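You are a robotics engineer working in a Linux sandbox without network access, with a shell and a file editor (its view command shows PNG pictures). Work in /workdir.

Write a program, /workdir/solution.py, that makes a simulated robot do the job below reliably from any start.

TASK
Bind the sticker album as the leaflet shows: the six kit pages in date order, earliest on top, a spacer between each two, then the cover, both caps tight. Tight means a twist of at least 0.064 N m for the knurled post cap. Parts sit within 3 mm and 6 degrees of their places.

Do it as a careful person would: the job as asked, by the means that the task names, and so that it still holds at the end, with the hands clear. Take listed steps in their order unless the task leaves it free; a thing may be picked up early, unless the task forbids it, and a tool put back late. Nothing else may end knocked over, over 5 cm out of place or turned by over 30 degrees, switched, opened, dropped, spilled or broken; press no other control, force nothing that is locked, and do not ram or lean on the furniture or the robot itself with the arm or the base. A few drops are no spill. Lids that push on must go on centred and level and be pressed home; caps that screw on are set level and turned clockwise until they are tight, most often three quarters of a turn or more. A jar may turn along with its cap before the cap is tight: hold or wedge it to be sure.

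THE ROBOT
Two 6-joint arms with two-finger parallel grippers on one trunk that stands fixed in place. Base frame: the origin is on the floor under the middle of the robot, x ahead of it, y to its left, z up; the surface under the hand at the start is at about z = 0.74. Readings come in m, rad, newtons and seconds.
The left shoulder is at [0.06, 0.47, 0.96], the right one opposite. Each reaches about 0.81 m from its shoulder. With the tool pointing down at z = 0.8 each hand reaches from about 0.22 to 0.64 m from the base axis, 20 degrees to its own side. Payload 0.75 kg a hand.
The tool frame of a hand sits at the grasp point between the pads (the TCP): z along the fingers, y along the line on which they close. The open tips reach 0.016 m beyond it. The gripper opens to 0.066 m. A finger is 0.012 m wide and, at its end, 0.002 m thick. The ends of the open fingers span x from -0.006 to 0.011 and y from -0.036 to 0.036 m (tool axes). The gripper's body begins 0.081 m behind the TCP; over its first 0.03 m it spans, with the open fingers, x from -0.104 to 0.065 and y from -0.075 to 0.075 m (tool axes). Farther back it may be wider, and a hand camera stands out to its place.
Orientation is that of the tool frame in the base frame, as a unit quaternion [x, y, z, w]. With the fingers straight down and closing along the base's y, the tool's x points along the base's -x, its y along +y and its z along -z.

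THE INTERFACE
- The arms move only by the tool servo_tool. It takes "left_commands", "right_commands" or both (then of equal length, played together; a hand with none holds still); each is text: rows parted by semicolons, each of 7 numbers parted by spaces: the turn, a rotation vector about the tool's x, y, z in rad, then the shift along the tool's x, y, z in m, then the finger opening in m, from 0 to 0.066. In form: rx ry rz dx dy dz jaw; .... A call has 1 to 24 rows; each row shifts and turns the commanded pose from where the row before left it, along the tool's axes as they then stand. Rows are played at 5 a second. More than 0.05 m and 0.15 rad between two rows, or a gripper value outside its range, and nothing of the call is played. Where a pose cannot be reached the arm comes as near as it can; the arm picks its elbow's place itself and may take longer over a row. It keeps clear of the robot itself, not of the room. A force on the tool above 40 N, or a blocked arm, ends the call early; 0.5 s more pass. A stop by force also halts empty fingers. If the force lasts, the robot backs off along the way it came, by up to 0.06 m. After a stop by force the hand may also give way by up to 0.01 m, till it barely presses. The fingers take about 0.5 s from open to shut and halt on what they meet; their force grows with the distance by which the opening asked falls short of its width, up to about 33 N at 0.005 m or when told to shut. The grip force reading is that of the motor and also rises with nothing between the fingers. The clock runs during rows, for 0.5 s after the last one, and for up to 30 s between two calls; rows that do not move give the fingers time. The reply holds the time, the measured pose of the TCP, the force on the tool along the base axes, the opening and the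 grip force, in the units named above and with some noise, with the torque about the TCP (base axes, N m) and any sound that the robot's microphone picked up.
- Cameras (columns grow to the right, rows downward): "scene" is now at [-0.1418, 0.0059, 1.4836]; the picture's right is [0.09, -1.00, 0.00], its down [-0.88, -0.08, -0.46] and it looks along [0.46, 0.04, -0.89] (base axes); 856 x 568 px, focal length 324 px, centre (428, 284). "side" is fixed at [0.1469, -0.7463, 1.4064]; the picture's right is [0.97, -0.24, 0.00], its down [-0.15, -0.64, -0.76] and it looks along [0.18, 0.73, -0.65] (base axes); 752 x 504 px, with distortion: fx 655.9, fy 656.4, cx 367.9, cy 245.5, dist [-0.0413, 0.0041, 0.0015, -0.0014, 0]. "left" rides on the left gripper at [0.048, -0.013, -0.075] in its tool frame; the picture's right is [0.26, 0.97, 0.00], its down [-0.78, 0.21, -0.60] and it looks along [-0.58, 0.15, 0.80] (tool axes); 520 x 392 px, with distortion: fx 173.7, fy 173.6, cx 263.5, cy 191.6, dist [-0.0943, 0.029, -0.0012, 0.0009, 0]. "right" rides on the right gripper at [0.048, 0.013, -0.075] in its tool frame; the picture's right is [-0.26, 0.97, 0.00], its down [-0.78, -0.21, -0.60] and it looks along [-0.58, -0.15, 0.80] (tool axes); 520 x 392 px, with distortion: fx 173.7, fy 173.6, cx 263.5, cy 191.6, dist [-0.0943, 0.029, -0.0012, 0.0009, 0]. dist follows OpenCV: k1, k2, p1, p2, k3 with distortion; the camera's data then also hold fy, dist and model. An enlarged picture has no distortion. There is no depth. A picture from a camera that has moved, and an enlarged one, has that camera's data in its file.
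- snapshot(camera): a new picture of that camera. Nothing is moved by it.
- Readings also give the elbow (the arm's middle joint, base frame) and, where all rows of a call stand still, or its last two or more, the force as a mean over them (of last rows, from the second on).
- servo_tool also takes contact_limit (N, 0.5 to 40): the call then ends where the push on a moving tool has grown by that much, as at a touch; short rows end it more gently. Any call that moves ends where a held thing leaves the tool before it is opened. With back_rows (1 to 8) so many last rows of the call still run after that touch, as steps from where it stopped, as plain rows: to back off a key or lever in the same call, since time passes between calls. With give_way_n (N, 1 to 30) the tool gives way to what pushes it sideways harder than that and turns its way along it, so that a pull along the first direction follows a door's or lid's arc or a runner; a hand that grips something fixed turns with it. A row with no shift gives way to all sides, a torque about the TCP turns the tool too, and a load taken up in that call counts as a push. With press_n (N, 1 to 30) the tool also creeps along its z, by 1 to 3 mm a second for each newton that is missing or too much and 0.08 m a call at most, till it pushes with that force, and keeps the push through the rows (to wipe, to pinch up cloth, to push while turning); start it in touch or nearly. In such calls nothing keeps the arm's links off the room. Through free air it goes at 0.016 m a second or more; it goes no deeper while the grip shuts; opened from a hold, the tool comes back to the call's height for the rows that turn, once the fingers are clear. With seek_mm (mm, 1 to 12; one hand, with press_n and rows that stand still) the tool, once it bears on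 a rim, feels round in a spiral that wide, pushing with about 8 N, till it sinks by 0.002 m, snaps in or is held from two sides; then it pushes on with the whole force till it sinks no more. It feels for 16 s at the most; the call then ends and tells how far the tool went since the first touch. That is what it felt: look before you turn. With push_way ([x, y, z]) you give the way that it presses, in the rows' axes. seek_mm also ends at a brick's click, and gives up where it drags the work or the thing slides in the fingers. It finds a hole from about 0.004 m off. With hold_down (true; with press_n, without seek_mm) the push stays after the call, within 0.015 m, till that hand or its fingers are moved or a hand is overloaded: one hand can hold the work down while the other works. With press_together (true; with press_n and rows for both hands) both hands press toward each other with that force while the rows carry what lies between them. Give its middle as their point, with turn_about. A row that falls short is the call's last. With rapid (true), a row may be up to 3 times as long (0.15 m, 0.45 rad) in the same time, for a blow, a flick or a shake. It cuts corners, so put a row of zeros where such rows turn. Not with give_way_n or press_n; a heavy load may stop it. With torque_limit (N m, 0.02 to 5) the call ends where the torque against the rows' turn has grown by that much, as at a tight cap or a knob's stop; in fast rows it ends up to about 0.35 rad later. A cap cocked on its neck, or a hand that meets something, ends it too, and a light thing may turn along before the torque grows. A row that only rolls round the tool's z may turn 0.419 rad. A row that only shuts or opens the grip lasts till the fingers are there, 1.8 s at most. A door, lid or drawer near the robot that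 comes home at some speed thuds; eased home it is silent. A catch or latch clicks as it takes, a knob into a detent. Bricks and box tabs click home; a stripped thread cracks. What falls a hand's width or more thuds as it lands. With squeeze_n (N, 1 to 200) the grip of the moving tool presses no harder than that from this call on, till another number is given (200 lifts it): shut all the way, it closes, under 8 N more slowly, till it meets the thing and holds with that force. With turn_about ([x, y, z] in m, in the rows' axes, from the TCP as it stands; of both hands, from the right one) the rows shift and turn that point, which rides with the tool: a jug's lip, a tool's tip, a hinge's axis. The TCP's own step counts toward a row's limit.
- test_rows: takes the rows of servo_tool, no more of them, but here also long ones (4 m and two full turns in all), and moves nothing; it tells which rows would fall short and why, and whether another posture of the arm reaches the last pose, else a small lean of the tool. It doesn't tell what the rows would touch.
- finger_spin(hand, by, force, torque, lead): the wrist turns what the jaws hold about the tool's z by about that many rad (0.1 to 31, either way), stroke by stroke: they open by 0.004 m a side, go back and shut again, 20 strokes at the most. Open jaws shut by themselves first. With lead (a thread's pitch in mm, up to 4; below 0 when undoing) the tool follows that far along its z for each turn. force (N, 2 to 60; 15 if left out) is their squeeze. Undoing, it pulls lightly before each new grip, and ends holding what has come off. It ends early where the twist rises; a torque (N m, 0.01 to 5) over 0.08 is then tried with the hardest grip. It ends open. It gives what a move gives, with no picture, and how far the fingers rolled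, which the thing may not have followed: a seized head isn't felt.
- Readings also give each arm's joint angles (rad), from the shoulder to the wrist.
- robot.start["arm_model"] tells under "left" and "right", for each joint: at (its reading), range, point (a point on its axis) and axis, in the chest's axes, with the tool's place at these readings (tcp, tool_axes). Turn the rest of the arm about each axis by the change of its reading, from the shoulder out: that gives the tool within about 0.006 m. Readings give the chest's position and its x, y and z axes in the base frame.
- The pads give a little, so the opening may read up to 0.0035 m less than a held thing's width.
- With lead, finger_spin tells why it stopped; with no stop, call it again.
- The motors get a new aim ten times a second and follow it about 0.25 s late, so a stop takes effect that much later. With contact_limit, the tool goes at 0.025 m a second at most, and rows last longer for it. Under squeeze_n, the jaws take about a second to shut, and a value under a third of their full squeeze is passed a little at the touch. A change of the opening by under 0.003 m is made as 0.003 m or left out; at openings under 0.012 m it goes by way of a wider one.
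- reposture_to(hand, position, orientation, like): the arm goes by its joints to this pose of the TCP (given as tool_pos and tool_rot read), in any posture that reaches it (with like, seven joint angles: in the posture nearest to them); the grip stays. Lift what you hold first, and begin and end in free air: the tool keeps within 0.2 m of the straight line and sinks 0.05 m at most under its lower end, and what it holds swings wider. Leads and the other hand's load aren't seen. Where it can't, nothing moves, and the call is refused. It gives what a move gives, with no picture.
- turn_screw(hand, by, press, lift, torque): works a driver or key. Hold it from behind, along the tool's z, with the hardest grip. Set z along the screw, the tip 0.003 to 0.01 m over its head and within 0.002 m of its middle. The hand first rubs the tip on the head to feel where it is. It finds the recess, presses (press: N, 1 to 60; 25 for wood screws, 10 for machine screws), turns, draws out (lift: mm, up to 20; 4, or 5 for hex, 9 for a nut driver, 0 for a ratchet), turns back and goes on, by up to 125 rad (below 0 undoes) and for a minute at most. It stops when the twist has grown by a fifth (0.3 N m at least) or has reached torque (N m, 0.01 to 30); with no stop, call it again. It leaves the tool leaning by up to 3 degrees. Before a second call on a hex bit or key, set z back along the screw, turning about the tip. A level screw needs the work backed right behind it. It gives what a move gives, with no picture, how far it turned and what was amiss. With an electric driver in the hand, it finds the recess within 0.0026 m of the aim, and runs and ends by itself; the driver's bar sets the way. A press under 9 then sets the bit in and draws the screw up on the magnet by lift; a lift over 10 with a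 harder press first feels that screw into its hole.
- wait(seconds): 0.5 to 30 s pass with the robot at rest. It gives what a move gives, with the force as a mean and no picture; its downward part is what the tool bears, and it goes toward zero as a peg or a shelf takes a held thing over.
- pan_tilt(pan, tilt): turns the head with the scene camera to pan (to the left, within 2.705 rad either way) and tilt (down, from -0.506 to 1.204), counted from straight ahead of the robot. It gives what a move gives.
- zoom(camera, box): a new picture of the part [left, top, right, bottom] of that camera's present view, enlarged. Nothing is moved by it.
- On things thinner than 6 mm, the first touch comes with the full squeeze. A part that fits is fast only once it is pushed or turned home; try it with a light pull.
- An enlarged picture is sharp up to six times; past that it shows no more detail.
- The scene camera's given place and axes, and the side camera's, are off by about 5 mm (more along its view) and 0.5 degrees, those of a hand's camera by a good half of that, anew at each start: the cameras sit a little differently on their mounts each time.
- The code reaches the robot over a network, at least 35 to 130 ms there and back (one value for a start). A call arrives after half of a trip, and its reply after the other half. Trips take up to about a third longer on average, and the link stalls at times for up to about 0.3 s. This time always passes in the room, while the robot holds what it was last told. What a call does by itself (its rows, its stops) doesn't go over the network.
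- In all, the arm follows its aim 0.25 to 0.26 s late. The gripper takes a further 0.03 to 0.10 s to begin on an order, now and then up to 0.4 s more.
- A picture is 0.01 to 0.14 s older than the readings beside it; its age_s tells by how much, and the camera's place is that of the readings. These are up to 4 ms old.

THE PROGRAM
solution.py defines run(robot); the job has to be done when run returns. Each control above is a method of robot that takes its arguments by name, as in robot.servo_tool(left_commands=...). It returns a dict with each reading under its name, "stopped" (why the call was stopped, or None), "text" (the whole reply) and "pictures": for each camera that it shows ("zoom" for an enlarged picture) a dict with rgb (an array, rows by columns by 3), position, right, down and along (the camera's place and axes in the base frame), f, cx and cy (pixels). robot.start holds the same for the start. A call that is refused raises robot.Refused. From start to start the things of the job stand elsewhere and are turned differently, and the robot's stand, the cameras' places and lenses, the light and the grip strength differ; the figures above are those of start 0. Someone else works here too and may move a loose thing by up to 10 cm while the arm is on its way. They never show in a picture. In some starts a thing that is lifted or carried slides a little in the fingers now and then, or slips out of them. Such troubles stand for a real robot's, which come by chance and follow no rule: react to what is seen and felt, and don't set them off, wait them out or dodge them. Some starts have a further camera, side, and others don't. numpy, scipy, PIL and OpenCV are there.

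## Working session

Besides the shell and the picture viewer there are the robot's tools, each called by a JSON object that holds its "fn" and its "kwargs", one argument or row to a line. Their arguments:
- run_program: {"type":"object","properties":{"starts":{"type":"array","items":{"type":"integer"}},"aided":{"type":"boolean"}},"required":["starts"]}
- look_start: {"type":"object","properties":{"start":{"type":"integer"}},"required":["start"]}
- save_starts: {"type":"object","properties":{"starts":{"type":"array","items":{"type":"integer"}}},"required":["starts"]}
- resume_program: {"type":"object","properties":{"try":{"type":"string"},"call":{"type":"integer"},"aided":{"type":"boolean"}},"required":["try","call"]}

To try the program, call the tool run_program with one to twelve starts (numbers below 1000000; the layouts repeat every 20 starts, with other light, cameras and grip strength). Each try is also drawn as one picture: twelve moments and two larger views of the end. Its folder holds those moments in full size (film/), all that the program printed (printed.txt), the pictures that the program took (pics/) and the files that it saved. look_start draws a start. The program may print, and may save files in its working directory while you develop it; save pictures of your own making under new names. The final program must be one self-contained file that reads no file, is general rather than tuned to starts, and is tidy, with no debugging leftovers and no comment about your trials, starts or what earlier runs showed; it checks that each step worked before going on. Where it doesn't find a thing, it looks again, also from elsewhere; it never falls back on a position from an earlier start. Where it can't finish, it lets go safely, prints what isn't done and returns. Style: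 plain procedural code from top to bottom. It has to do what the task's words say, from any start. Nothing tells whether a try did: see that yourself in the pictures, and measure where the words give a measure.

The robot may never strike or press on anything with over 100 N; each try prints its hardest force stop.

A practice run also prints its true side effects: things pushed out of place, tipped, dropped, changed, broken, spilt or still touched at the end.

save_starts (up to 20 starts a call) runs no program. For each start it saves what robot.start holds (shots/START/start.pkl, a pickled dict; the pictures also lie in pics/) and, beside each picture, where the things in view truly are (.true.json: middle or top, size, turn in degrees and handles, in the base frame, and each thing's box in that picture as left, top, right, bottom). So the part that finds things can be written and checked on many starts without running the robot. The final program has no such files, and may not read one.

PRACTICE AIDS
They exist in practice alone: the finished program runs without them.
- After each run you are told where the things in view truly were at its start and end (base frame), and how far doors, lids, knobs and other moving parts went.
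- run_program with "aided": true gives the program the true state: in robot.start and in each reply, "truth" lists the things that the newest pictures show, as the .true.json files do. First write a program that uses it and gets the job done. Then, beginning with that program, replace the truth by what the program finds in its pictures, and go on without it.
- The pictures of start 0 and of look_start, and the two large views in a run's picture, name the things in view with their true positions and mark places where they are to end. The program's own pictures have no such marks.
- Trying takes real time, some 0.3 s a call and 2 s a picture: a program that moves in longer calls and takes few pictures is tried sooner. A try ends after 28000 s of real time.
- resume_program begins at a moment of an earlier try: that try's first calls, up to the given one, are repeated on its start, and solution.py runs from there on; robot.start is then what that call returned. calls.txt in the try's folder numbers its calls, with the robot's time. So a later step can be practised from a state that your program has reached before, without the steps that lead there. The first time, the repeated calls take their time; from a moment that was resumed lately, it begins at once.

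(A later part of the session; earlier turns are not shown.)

```bash
cd /workdir; head -80 runs/003_start0/printed.txt | cut -c1-200; ls runs/003_start0/pics; python3 -c "
from PIL import Image
import glob
fs=sorted(glob.glob('runs/003_start0/pics/0[1-9]*.png'))+sorted(glob.glob('runs/003_start0/pics/00[1-9]*.png'))
print(fs)
ims=[Image.open(f) for f in fs]
W=Image.new('RGB',(1560,900))
a=[m for m in ims if m.size[0]==520];b=[m for m in ims if m.size[0]!=520]
for i,m in enumerate(a): W.paste(m,(i*520,0))
for i,m in enumerate(b): W.paste(m,(i*752,392))
W.save('tmp/a.png')
"
```

```text
right t 1.6 cmd [ 0.4  -0.15  0.9 ] err mm [2.2 1.4 8.9] deg [ 0.46 -0.57 -0.11] F [0.8, 0.8, 1.4] None [] 1.4
time: 1.6
left_tool_pos: [0.3627, 0.2078, 1.0033]
left_tool_rot: [0.001, 1.0, 0.003, -0.004]
left_contact_force: [0.7, -1.8, 0.3]
left_torque: [0.04, 0.05, 0.0]
left_gripper_width: 0.0659
left_grip_force: 0.1
left_joint angles: [0.712, 0.157, 0.0, 1.562, 0.002, 1.433, 0.71]
left_elbow: [0.14, 0.401, 1.2468]
right_tool_pos: [0.4022, -0.1486, 0.9089]
right_tool_rot: [0.001, 1.0, 0.004, 0.005]
right_contact_force: [0.8, 0.8, 1.4]
right_torque: [-0.1, 0.04, -0.01]
right_gripper_width: 0.0659
right_grip_force: 0.0
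right_joint angles: [0.754, 0.443, 0.0, 1.456, 0.0, 1.23, 0.756]
right_elbow: [0.1931, -0.3449, 1.205]
right joints allow a turn about the tool's z of: [2.269, -3.665]
chest position: [-0.0001, -0.0, 0.96]
chest axes: [[1.0, 0.0, 0.0], [0.0, 1.0, 0.0], [0.0, 0.0, 1.0]]
head pan, tilt: [0.091, 1.089]
dict_keys(['stopped', 'text', 'time', 'left_tool_pos', 'left_tool_rot', 'left_contact_force', 'left_torque', 'left_gripper_width', 'left_grip_force', 'left_joint angles', 'left_elbow', 'right_tool_pos
right t 2.4 cmd [ 0.4  -0.15  0.9 ] err mm [2.1 1.2 7.8] deg [ 0.46 -0.57 -0.11] F [0.9, 0.4, 1.6] None [] 0.6
right t 3.2 cmd [ 0.4  -0.15  0.9 ] err mm [2.  1.1 7.5] deg [ 0.46 -0.57 -0.11] F [0.2, 0.5, 0.5] None [] 0.7
time: 5.8
left_tool_pos: [0.3625, 0.2079, 1.0029]
left_tool_rot: [0.001, 1.0, 0.003, -0.004]
left_contact_force: [2.0, -1.3, 0.3]
left_mean force: [1.25, -0.96, 0.76]
left_torque: [-0.01, 0.08, -0.03]
left_gripper_width: 0.0659
left_grip_force: 0.0
left_joint angles: [0.712, 0.157, 0.0, 1.564, 0.002, 1.433, 0.71]
left_elbow: [0.14, 0.401, 1.2468]
right_tool_pos: [0.4019, -0.1493, 0.9068]
right_tool_rot: [0.001, 1.0, 0.003, 0.004]
right_contact_force: [0.2, 0.0, 1.4]
right_mean force: [0.02, 0.4, 1.15]
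right_torque: [-0.04, 0.04, 0.0]
right_gripper_width: 0.0659
right_grip_force: 0.0
right_joint angles: [0.754, 0.447, 0.0, 1.459, 0.0, 1.225, 0.756]
right_elbow: [0.1939, -0.3449, 1.2051]
chest position: [-0.0001, -0.0, 0.96]
chest axes: [[1.0, 0.0, 0.0], [0.0, 1.0, 0.0], [0.0, 0.0, 1.0]]
head pan, tilt: [0.091, 1.089]
right t 6.5 cmd [ 0.401 -0.15   0.9  ] err mm [1.  0.4 6.6] deg [ 0.34 -0.46 -0.11] F [-0.4, -0.5, 0.9] None [] 1.4
right t 7.3 cmd [ 0.402 -0.15   0.9  ] err mm [-0.3  0.3  4.8] deg [ 0.34 -0.34 -0.11] F [-1.9, -2.1, 0.9] None [] 0.7
right t 8.1 cmd [ 0.403 -0.15   0.9  ] err mm [-1.2  0.3  4.7] deg [ 0.34 -0.34 -0.11] F [-2.6, -1.6, 0.2] None [] 0.7
right t 8.9 cmd [ 0.404 -0.15   0.9  ] err mm [-1.5 -0.3  4.5] deg [ 0.34 -0.34 -0.11] F [-4.1, -2.4, -0.9] None [] 0.8
right t 9.7 cmd [ 0.405 -0.15   0.9  ] err mm [-1.   0.6  4.9] deg [ 0.34 -0.34 -0.11] F [-3.6, -2.1, -1.0] None [] 0.7
right t 10.5 cmd [ 0.406 -0.15   0.9  ] err mm [-1.3  0.5  5.2] deg [ 0.34 -0.34 -0.11] F [-2.6, -3.4, -0.5] None [] 0.7
right t 11.3 cmd [ 0.407 -0.15   0.9  ] err mm [-1.2  0.6  4.4] deg [ 0.34 -0.34 -0.11] F [-4.0, -2.4, -0.6] None [] 0.6
right t 12.2 cmd [ 0.408 -0.15   0.9  ] err mm [-0.8 -0.1  4.7] deg [ 0.34 -0.34 -0.11] F [-3.6, -2.4, -0.1] None [] 1.2
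right t 13.0 cmd [ 0.407 -0.15   0.9  ] err mm [ 0.4 -0.1  4.7] deg [ 0.34 -0.34 -0.23] F [-1.6, -1.8, -0.7] None [] 0.7
right t 13.8 cmd [ 0.406 -0.15   0.9  ] err mm [ 1.4 -0.1  4.7] deg [ 0.34 -0.34 -0.23] F [-0.4, -0.3, 0.7] None [] 0.7
right t 14.6 cmd [ 0.405 -0.15   0.9  ] err mm [2.3 0.  4.6] deg [ 0.34 -0.34 -0.11] F [-0.1, 0.3, -0.2] None [] 0.7
right t 15.4 cmd [ 0.404 -0.15   0.9  ] err mm [2.1 0.3 4. ] deg [ 0.23 -0.23  0.  ] F [2.1, 1.3, 0.9] None [] 0.6
right t 16.1 cmd [ 0.403 -0.15   0.9  ] err mm [1.7 0.5 2.8] deg [ 0.11 -0.11  0.  ] F [1.9, 1.7, 1.0] None [] 0.7
right t 16.9 cmd [ 0.402 -0.15   0.9  ] err mm [2.2 0.5 2.3] deg [ 0.11 -0.11  0.  ] F [2.0, 2.2, 0.8] None [] 0.7
right t 17.7 cmd [ 0.401 -0.15   0.9  ] err mm [1.2 0.4 0.6] deg [0.   0.11 0.  ] F [2.2, 1.9, -0.7] None [] 1.4
right t 18.5 cmd [ 0.4  -0.15  0.9 ] err mm [ 1.6  0.5 -0.1] deg [-0.11  0.11  0.  ] F [2.0, 2.9, -0.1] None [] 0.7
right t 19.3 cmd [ 0.4   -0.149  0.9  ] err mm [ 1.4 -0.6 -0.3] deg [-0.11  0.23  0.  ] F [2.5, 1.5, 0.2] None [] 0.6
right t 20.1 cmd [ 0.4   -0.148  0.9  ] err mm [ 1.  -1.1 -0.2] deg [-0.11  0.23  0.  ] F [0.6, -0.1, 0.3] None [] 0.6
right t 20.9 cmd [ 0.4   -0.147  0.9  ] err mm [ 0.  -1.1 -0.4] deg [-0.11  0.23  0.  ] F [-1.2, -0.7, 0.2] None [] 0.7
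right t 21.7 cmd [ 0.4   -0.146  0.9  ] err mm [-0.4 -1.6 -0.3] deg [-0.11  0.23  0.  ] F [-1.2, -1.7, 0.3] None [] 0.7
right t 22.5 cmd [ 0.4   -0.145  0.9  ] err mm [-0.6 -2.6  0.2] deg [-0.11  0.11  0.  ] F [-3.1, -2.8, -1.4] None [] 0.7
right t 23.3 cmd [ 0.4   -0.144  0.9  ] err mm [ 0.  -1.8  1.4] deg [ 0.11 -0.11  0.  ] F [-3.5, -3.1, -0.4] None [] 1.3
right t 24.1 cmd [ 0.4   -0.143  0.9  ] err mm [-0.5 -1.9  1.8] deg [0.11 0.   0.  ] F [-2.8, -2.1, -0.2] None [] 0.7
right t 24.8 cmd [ 0.4   -0.142  0.9  ] err mm [-0.8 -2.1  2.3] deg [ 0.11 -0.11  0.  ] F [-3.0, -3.9, -0.9] None [] 0.6
right t 25.6 cmd [ 0.4   -0.143  0.9  ] err mm [-0.2 -0.4  3.2] deg [ 0.23 -0.23  0.  ] F [-3.4, -2.5, -0.9] None [] 0.7
right t 26.4 cmd [ 0.4   -0.144  0.9  ] err mm [-0.2  0.6  3.2] deg [ 0.23 -0.23  0.  ] F [0.2, -0.2, 0.2] None [] 0.7
right t 27.2 cmd [ 0.4   -0.145  0.9  ] err mm [0.  1.4 3.1] deg [ 0.23 -0.23 -0.11] F [0.3, 2.0, 0.4] None [] 0.7
right t 28.0 cmd [ 0.4   -0.146  0.9  ] err mm [0.2 2.1 3. ] deg [ 0.23 -0.23 -0.11] F [1.1, 1.0, 1.2] None [] 0.7
right t 28.8 cmd [ 0.4   -0.147  0.9  ] err mm [0.1 1.4 1.5] deg [ 0.    0.   -0.11] F [1.8, 1.8, 0.3] None [] 1.2
right t 29.6 cmd [ 0.4   -0.148  0.9  ] err mm [0.1 1.  0.3] deg [ 0.    0.11 -0.11] F [1.2, 1.6, 0.4] None [] 0.6
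right t 30.4 cmd [ 0.4   -0.149  0.9  ] err mm [0.2 1.7 0. ] deg [-0.11  0.11 -0.11] F [2.3, 2.2, 0.7] None [] 0.6
right t 31.1 cmd [ 0.4  -0.15  0.9 ] err mm [-0.1  1.1 -1.3] deg [-0.23  0.34 -0.11] F [2.4, 2.5, 0.7] None [] 0.7
right t 31.9 cmd [ 0.4   -0.15   0.902] err mm [-0.2  1.  -3.4] deg [-0.23  0.34 -0.11] F [0.6, 0.6, 0.0] None [] 0.6
000_left.json
000_left.png
000_right.json
000_right.png
000_scene.json
000_scene.png
000_side.json
000_side.png
062_right.json
062_right.png
064_right.json
064_right.png
065_zoom.json
065_zoom.png
067_right.json
067_right.png
068_zoom.json
068_zoom.png
['runs/003_start0/pics/062_right.png', 'runs/003_start0/pics/064_right.png', 'runs/003_start0/pics/065_zoom.png', 'runs/003_start0/pics/067_right.png', 'runs/003_start0/pics/068_zoom.png']
```

View /workdir/tmp/a.png

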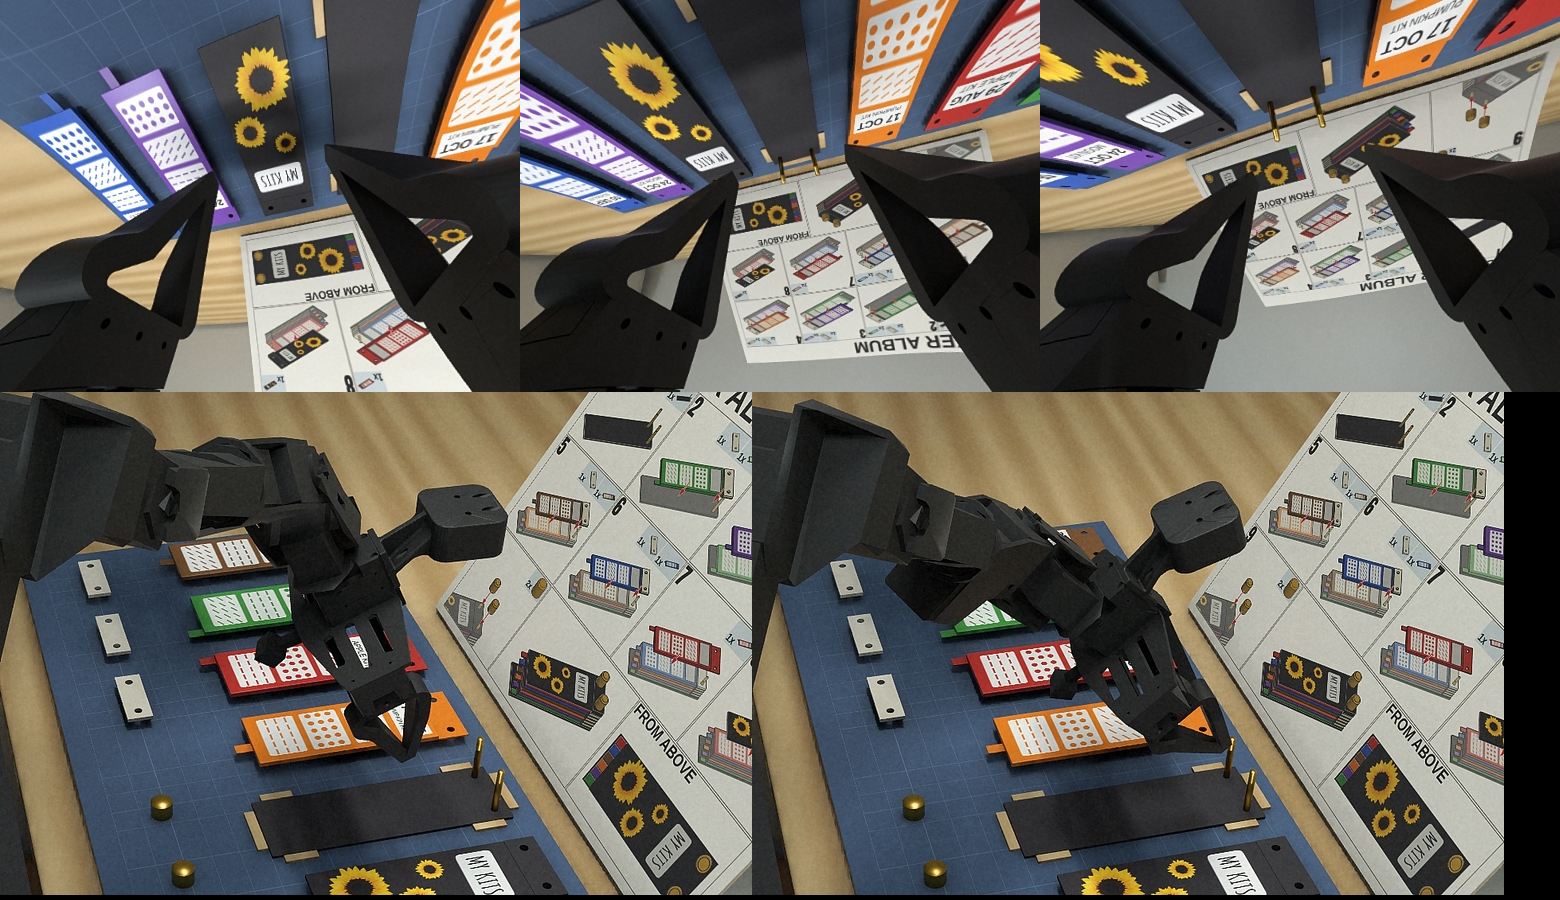

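```bash
cd /workdir; mkdir -p dev; cat > dev/util.py <<'E'
import json, numpy as np, cv2, glob, pickle
from PIL import Image
from scipy.spatial.transform import Rotation as Rot
def load(f):
    f=f.replace('.png','').replace('.json','')
    d=json.load(open(f+'.json'))
    for k in ('position','right','down','along','dist'):
        if k in d: d[k]=np.array(d[k],float)
    d['rgb']=np.array(Image.open(f+'.png').convert('RGB'))
    return d
def camR(p): 
    R=np.array([p['right'],p['down'],p['along']]).T
    u,s,vt=np.linalg.svd(R); return u@vt
def proj(p,X,R=None,t=None):
    R=camR(p) if R is None else R; t=p['position'] if t is None else t
    c=(np.asarray(X,float)-t)@R
    x,y=c[...,0]/c[...,2],c[...,1]/c[...,2]
    if 'dist' in p:
        k1,k2,p1,p2,k3=p['dist']; r=x*x+y*y; g=1+r*(k1+r*(k2+r*k3))
        x,y=x*g+2*p1*x*y+p2*(r+2*x*x), y*g+p1*(r+2*y*y)+2*p2*x*y
    return np.stack([p['f']*x+p['cx'],p.get('fy',p['f'])*y+p['cy']],-1)
def ortho(p,x0,x1,y0,y1,z,res,R=None,t=None):
    xs=np.arange(x1,x0,-res); ys=np.arange(y1,y0,-res)
    X=np.stack(np.broadcast_arrays(xs[:,None],ys[None,:],z),-1)
    uv=proj(p,X,R,t).astype(np.float32)-0.5
    return cv2.remap(p['rgb'],uv[...,0],uv[...,1],cv2.INTER_LINEAR)
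def sheet(ims,cols,path,scale=1):
    ims=[Image.fromarray(m) if isinstance(m,np.ndarray) else Image.open(m).convert('RGB') for m in ims]
    if scale!=1: ims=[m.resize((int(m.size[0]*scale),int(m.size[1]*scale)),Image.LANCZOS) for m in ims]
    w=max(m.size[0] for m in ims);h=max(m.size[1] for m in ims)
    W=Image.new('RGB',(w*cols,h*((len(ims)+cols-1)//cols)))
    for i,m in enumerate(ims): W.paste(m,((i%cols)*w,(i//cols)*h))
    W.save(path)
E
cat > solution.py <<'E'
import numpy as np, cv2, pickle, time
from scipy.spatial.transform import Rotation as Rot
def pose(r,h): return np.array(r[h+'_tool_pos']),Rot.from_quat(r[h+'_tool_rot']).as_matrix()
DOWN=np.diag([-1.,1,-1])
def orient(pitch=0,yaw=0): return Rot.from_euler('z',yaw,degrees=True).as_matrix()@Rot.from_euler('y',-pitch,degrees=True).as_matrix()@DOWN
def run(robot):
    s=robot.start
    cmd={h:pose(s,h) for h in('left','right')}
    def move(h,p,R,jaw=0.066,step=0.03,still=0,**kw):
        p0,R0=cmd[h]; p=np.array(p,float)
        w=Rot.from_matrix(R0.T@R).as_rotvec()
        n=max(1,int(np.ceil(max(np.linalg.norm(p-p0)/step,np.linalg.norm(w)/0.12))))
        rows=[]
        for i in range(n):
            Ri=R0@Rot.from_rotvec(w*i/n).as_matrix()
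            rows.append(list(w/n)+list(Ri.T@(p-p0)/n)+[jaw])
        rows+=[[0]*6+[jaw]]*still
        r=robot.servo_tool(**{h+'_commands':';'.join(' '.join('%.6f'%v for v in x) for x in rows)},**kw)
        cmd[h]=(p,R)
        return r
    move('left',[0.25,0.5,1.0],orient())
    move('right',[0.25,-0.5,1.0],orient())
    def look(cam,X,k=6):
        p=s['pictures'][cam]; c=np.array([p['right'],p['down'],p['along']])@(np.array(X)-p['position'])
        u=p['f']*c[0]/c[2]+p['cx'];v=p['f']*c[1]/c[2]+p['cy']
        H,W=p['rgb'].shape[:2]; w=W/k/2/1.15;h=H/k/2/1.15
        robot.zoom(camera=cam,box=[int(u-w),int(v-h),int(u+w),int(v+h)])
    robot.zoom(camera='scene',box=[370,50,570,190])
    for y in (0.22,0.0,-0.22): look('scene',[0.40,y,0.76])
    for X in ([0.49,-0.24,0.76],[0.40,-0.24,0.76],[0.29,-0.23,0.76],[0.49,-0.152,0.76],[0.40,-0.152,0.76],[0.5,-0.064,0.765],[0.38,-0.064,0.75],[0.285,-0.099,0.756]):
        look('side',X)
    # hand camera looking down on single parts
    for X in ([0.445,-0.24,0.90],[0.445,-0.152,0.90],[0.44,-0.064,0.90],[0.29,-0.23,0.84]):
        R=orient(-10)
        p=np.array(X)+[-0.03,0,0]
        move('right',p,R,still=2)
        robot.snapshot(camera='right')
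        robot.zoom(camera='right',box=[165,20,365,210])
    # low grazing views
    move('right',[0.30,-0.23,0.87],orient(40),still=2)
    move('right',[0.30,-0.23,0.80],orient(40),still=2)
    robot.snapshot(camera='right')
    robot.zoom(camera='right',box=[190,60,350,180])
    move('right',[0.36,-0.20,0.87],orient(40,60),still=2)
    move('right',[0.46,-0.25,0.805],orient(40,80),still=2)
    robot.snapshot(camera='right')
    robot.zoom(camera='right',box=[190,60,350,180])
E
```

```text
(no output)
```

{"fn": "run_program", "kwargs": {
  "starts": [0]
}}

```text
start 0: the program ran to its end; ended at 24 s after 34 calls; force stops 0; side effects: none; picture: runs/004_start0/film.png
truly, at the start (base frame, m): green winter kit page middle [0.441, 0.2, 0.759], turned -90.0 degrees; spacer strip middle [0.29, 0.28, 0.758], turned -90.0 degrees; purple moon kit page middle [0.441, -0.24, 0.759], turned -90.0 degrees; spacer strip middle [0.29, 0.19, 0.758], turned -90.0 degrees; orange pumpkin kit page middle [0.441, 0.024, 0.759], turned -90.0 degrees; spacer strip middle [0.29, 0.1, 0.758], turned -90.0 degrees; brown acorn kit page middle [0.441, 0.288, 0.759], turned -90.0 degrees; spacer strip middle [0.29, -0.23, 0.758], turned -90.0 degrees; blue school kit page middle [0.441, -0.328, 0.759], turned -90.0 degrees; spacer strip middle [0.29, -0.32, 0.758], turned -90.0 degrees; red apple kit page middle [0.441, 0.112, 0.759], turned -90.0 degrees; album front cover middle [0.447, -0.152, 0.757], turned -90.0 degrees; knurled post cap middle [0.285, -0.029, 0.756], turned 90.0 degrees; knurled post cap middle [0.285, -0.099, 0.756], turned 90.0 degrees; album back cover middle [0.44, -0.064, 0.769], turned -90.0 degrees; album board middle [0.39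, -0.02, 0.748], turned -90.0 degrees
truly, at the end (base frame, m): green winter kit page middle [0.441, 0.2, 0.759], turned -90.0 degrees; spacer strip middle [0.29, 0.28, 0.758], turned -90.0 degrees; purple moon kit page middle [0.441, -0.24, 0.759], turned -90.0 degrees; spacer strip middle [0.29, 0.19, 0.758], turned -90.0 degrees; orange pumpkin kit page middle [0.441, 0.024, 0.759], turned -90.0 degrees; spacer strip middle [0.29, 0.1, 0.758], turned -90.0 degrees; brown acorn kit page middle [0.441, 0.288, 0.759], turned -90.0 degrees; spacer strip middle [0.29, -0.23, 0.758], turned -90.0 degrees; blue school kit page middle [0.441, -0.328, 0.759], turned -90.0 degrees; spacer strip middle [0.29, -0.32, 0.758], turned -90.0 degrees; red apple kit page middle [0.441, 0.112, 0.759], turned -90.0 degrees; album front cover middle [0.447, -0.152, 0.757], turned -90.0 degrees; knurled post cap middle [0.285, -0.029, 0.756], turned 90.0 degrees; knurled post cap middle [0.285, -0.099, 0.756], turned 90.0 degrees; album back cover middle [0.44, -0.064, 0.769], turned -90.0 degrees; album board middle [0.39, -0.02, 0.748], turned -90.0 degrees
```

```bash
cd /workdir; python3 -c "
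import sys; sys.path.insert(0,'dev')
from util import *
fs=sorted(glob.glob('runs/004_start0/pics/*.png'))[4:]
print([f[-13:] for f in fs])
sheet(fs[12:],4,'tmp/a.png',0.9)
sheet(fs[:1],1,'tmp/b.png')
"
```

```text
['/004_zoom.png', '/005_zoom.png', '/006_zoom.png', '/007_zoom.png', '/008_zoom.png', '/009_zoom.png', '/010_zoom.png', '/011_zoom.png', '/012_zoom.png', '/013_zoom.png', '/014_zoom.png', '/015_zoom.png', '017_right.png', '/018_zoom.png', '021_right.png', '/022_zoom.png', '024_right.png', '/025_zoom.png', '027_right.png', '/028_zoom.png', '032_right.png', '/033_zoom.png', '036_right.png', '/037_zoom.png']
```

View /workdir/tmp/a.png

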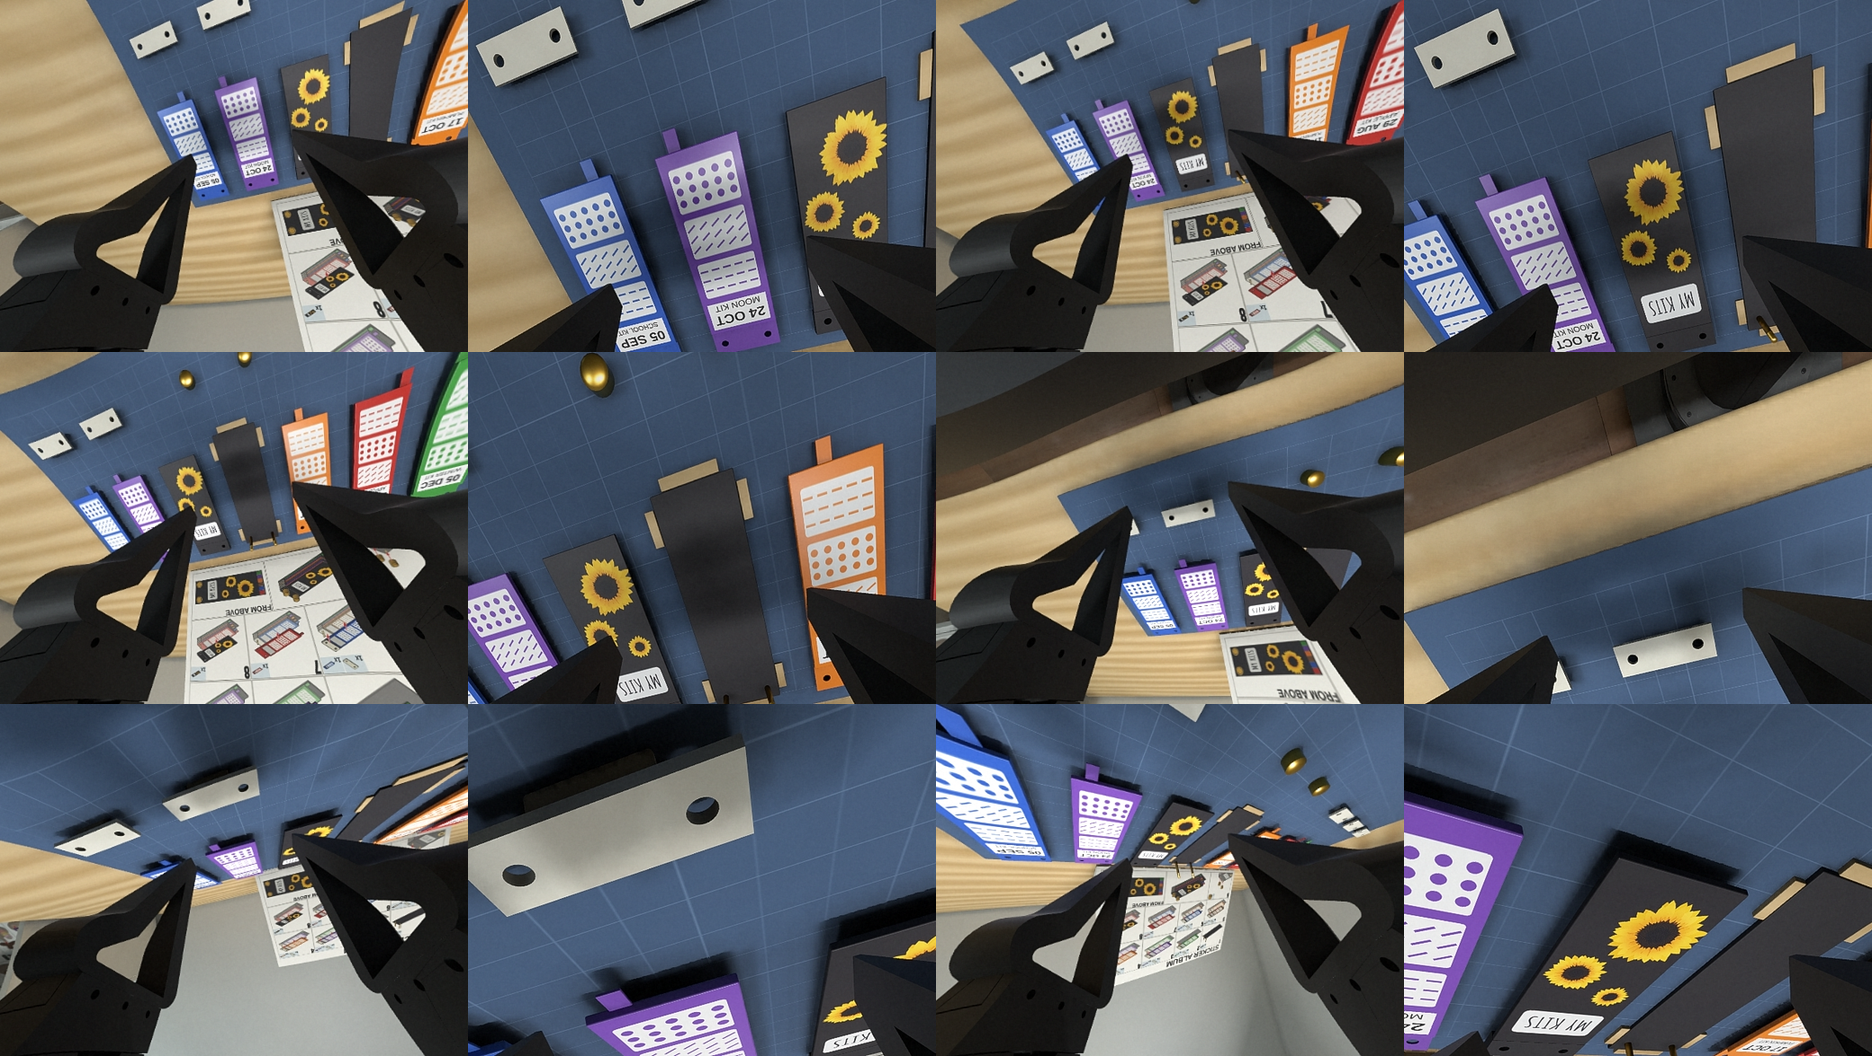

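View /workdir/tmp/b.png

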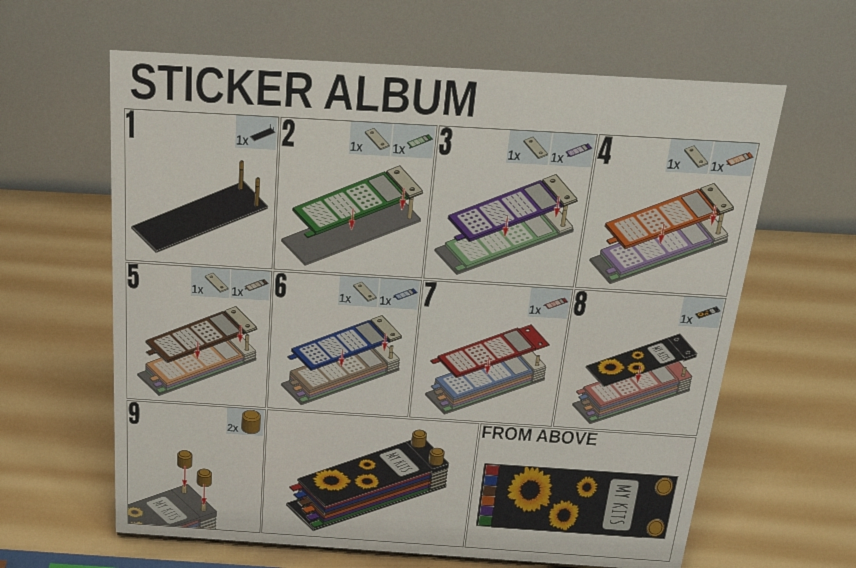

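```bash
cd /workdir; cat > dev/o1.py <<'E'
import sys; sys.path.insert(0,'dev')
from util import *
D='runs/004_start0/pics/'
def grid(im,x1,y1,res,x0,y0):
    im=im.copy()
    for x in np.arange(np.ceil(x0*100)/100,x1,0.01):
        r=int((x1-x)/res); cv2.line(im,(0,r),(8,r),(255,255,0)); cv2.putText(im,'%d'%round(x*1000),(10,r+4),0,0.35,(255,255,0))
    for y in np.arange(np.ceil(y0*100)/100,y1,0.01):
        c=int((y1-y)/res); cv2.line(im,(c,0),(c,8),(255,255,0)); cv2.putText(im,'%d'%round(y*1000),(c-12,20),0,0.35,(255,255,0))
    return im
out=[]
for fs,yc,z in ((['008','009'],-0.24,0.761),(['011','012'],-0.152,0.760),(['013','014'],-0.064,0.752)):
    ims=[ortho(load(D+f+'_zoom'),0.34,0.55,yc-0.045,yc+0.045,z,0.0002) for f in fs]
    im=np.where(ims[0].sum(-1,keepdims=True)>0,ims[0],ims[1])
    out.append(grid(im,0.55,yc+0.045,0.0002,0.34,yc-0.045))
im=ortho(load(D+'010_zoom'),0.25,0.33,-0.275,-0.185,0.760,0.0002); out.append(grid(im,0.33,-0.185,0.0002,0.25,-0.275))
sheet(out,4,'tmp/a.png')
E
python3 dev/o1.py
```

```text
(no output)
```

View /workdir/tmp/a.png

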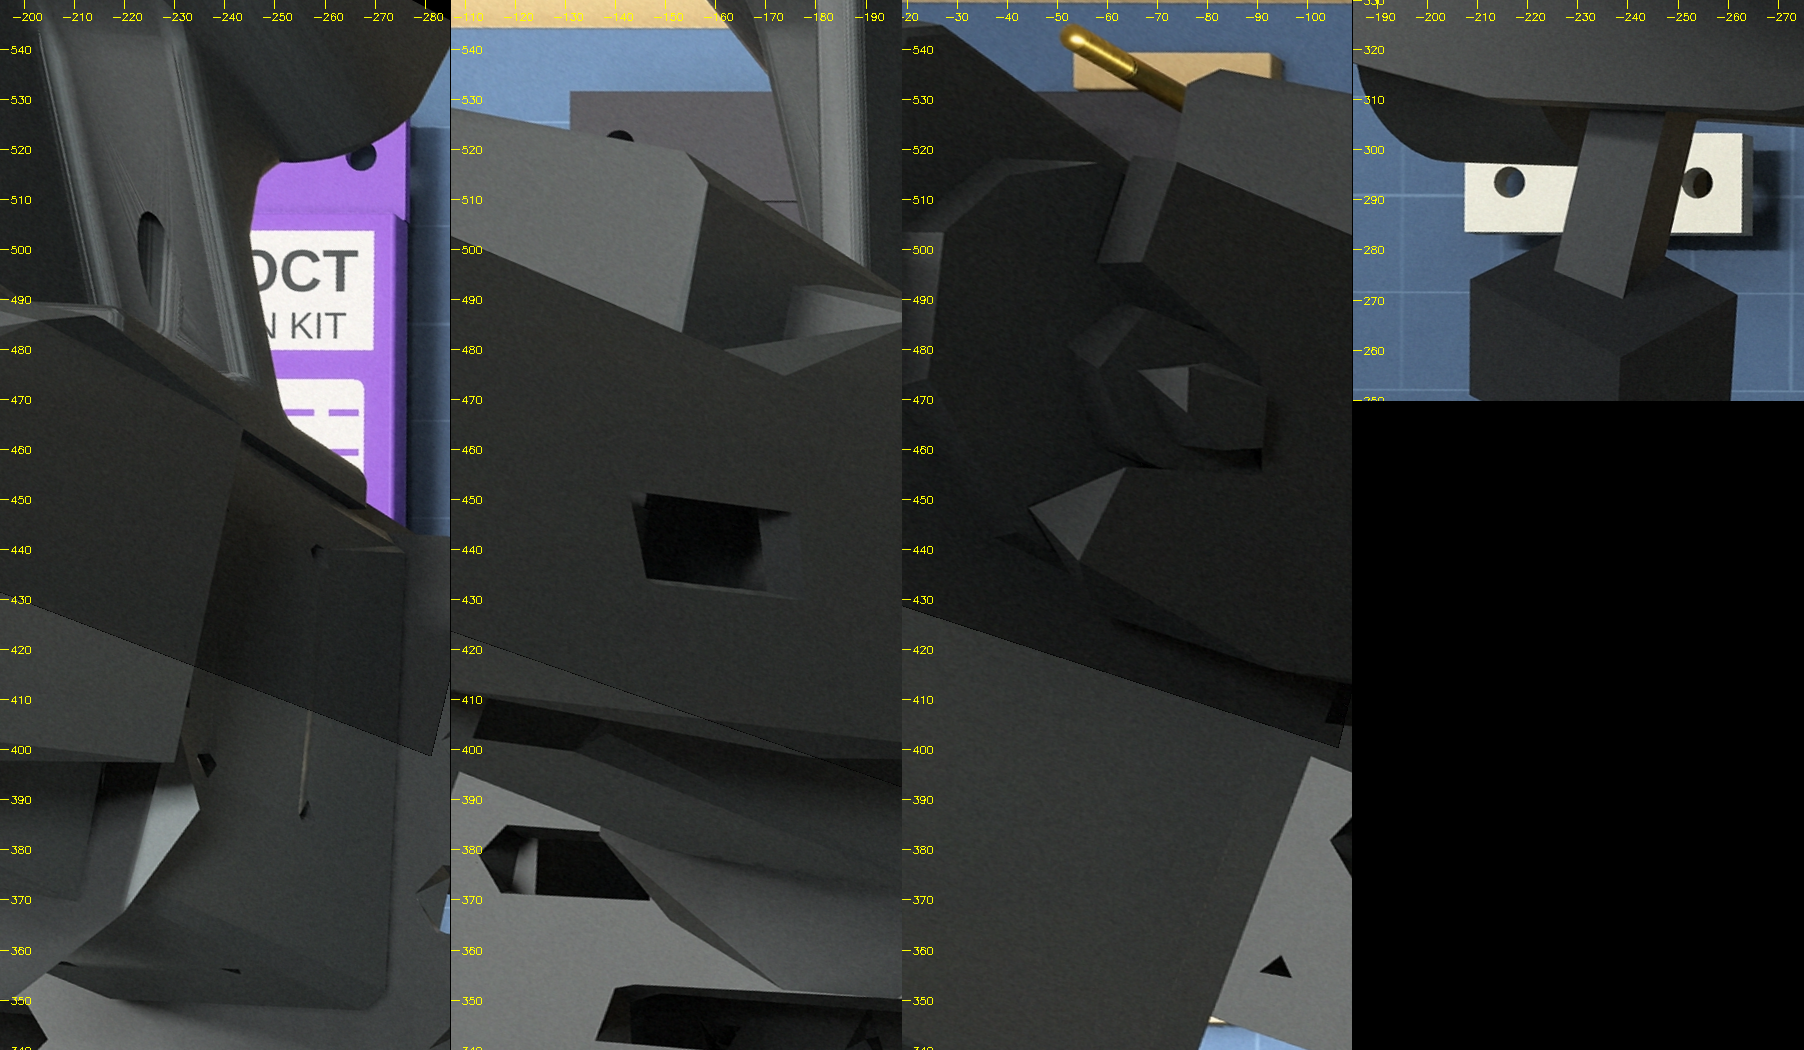

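```bash
cd /workdir; cat >> dev/util.py <<'E'
def grid(im,x1,y1,res,x0,y0,step=0.01):
    im=im.copy()
    for x in np.arange(np.ceil(x0/step)*step,x1,step):
        r=int((x1-x)/res); cv2.line(im,(0,r),(8,r),(255,255,0)); cv2.putText(im,'%d'%round(x*1000),(10,r+4),0,0.35,(255,255,0))
    for y in np.arange(np.ceil(y0/step)*step,y1,step):
        c=int((y1-y)/res); cv2.line(im,(c,0),(c,8),(255,255,0)); cv2.putText(im,'%d'%round(y*1000),(c-12,20),0,0.35,(255,255,0))
    return im
E
cat > dev/o1.py <<'E'
import sys; sys.path.insert(0,'dev')
from util import *
D='runs/002_start0/pics/'
out=[]
for f,yc,z in (('005',-0.24,0.761),('003',0.024,0.761),('003',-0.152,0.760),('003',-0.064,0.752)):
    p=load(D+f+'_zoom')
    p['position']=p['position']+[-0.0018,0.0066,0]
    im=ortho(p,0.34,0.55,yc-0.045,yc+0.045,z,0.0002)
    out.append(grid(im,0.55,yc+0.045,0.0002,0.34,yc-0.045))
sheet(out,4,'tmp/a.png')
D='runs/004_start0/pics/'
ims=[ortho(load(D+f+'_zoom'),0.21,0.57,-0.40,0.36,0.749,0.0004) for f in ('005','006','007')]
im=ims[1]
for m in (ims[0],ims[2]): im=np.where(cv2.erode(im.max(-1),np.ones((5,5)))[...,None]>0,im,m)
Image.fromarray(grid(im,0.57,0.36,0.0004,0.21,-0.40,0.02)).save('tmp/b.png')
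E
python3 dev/o1.py
```

```text
(no output)
```

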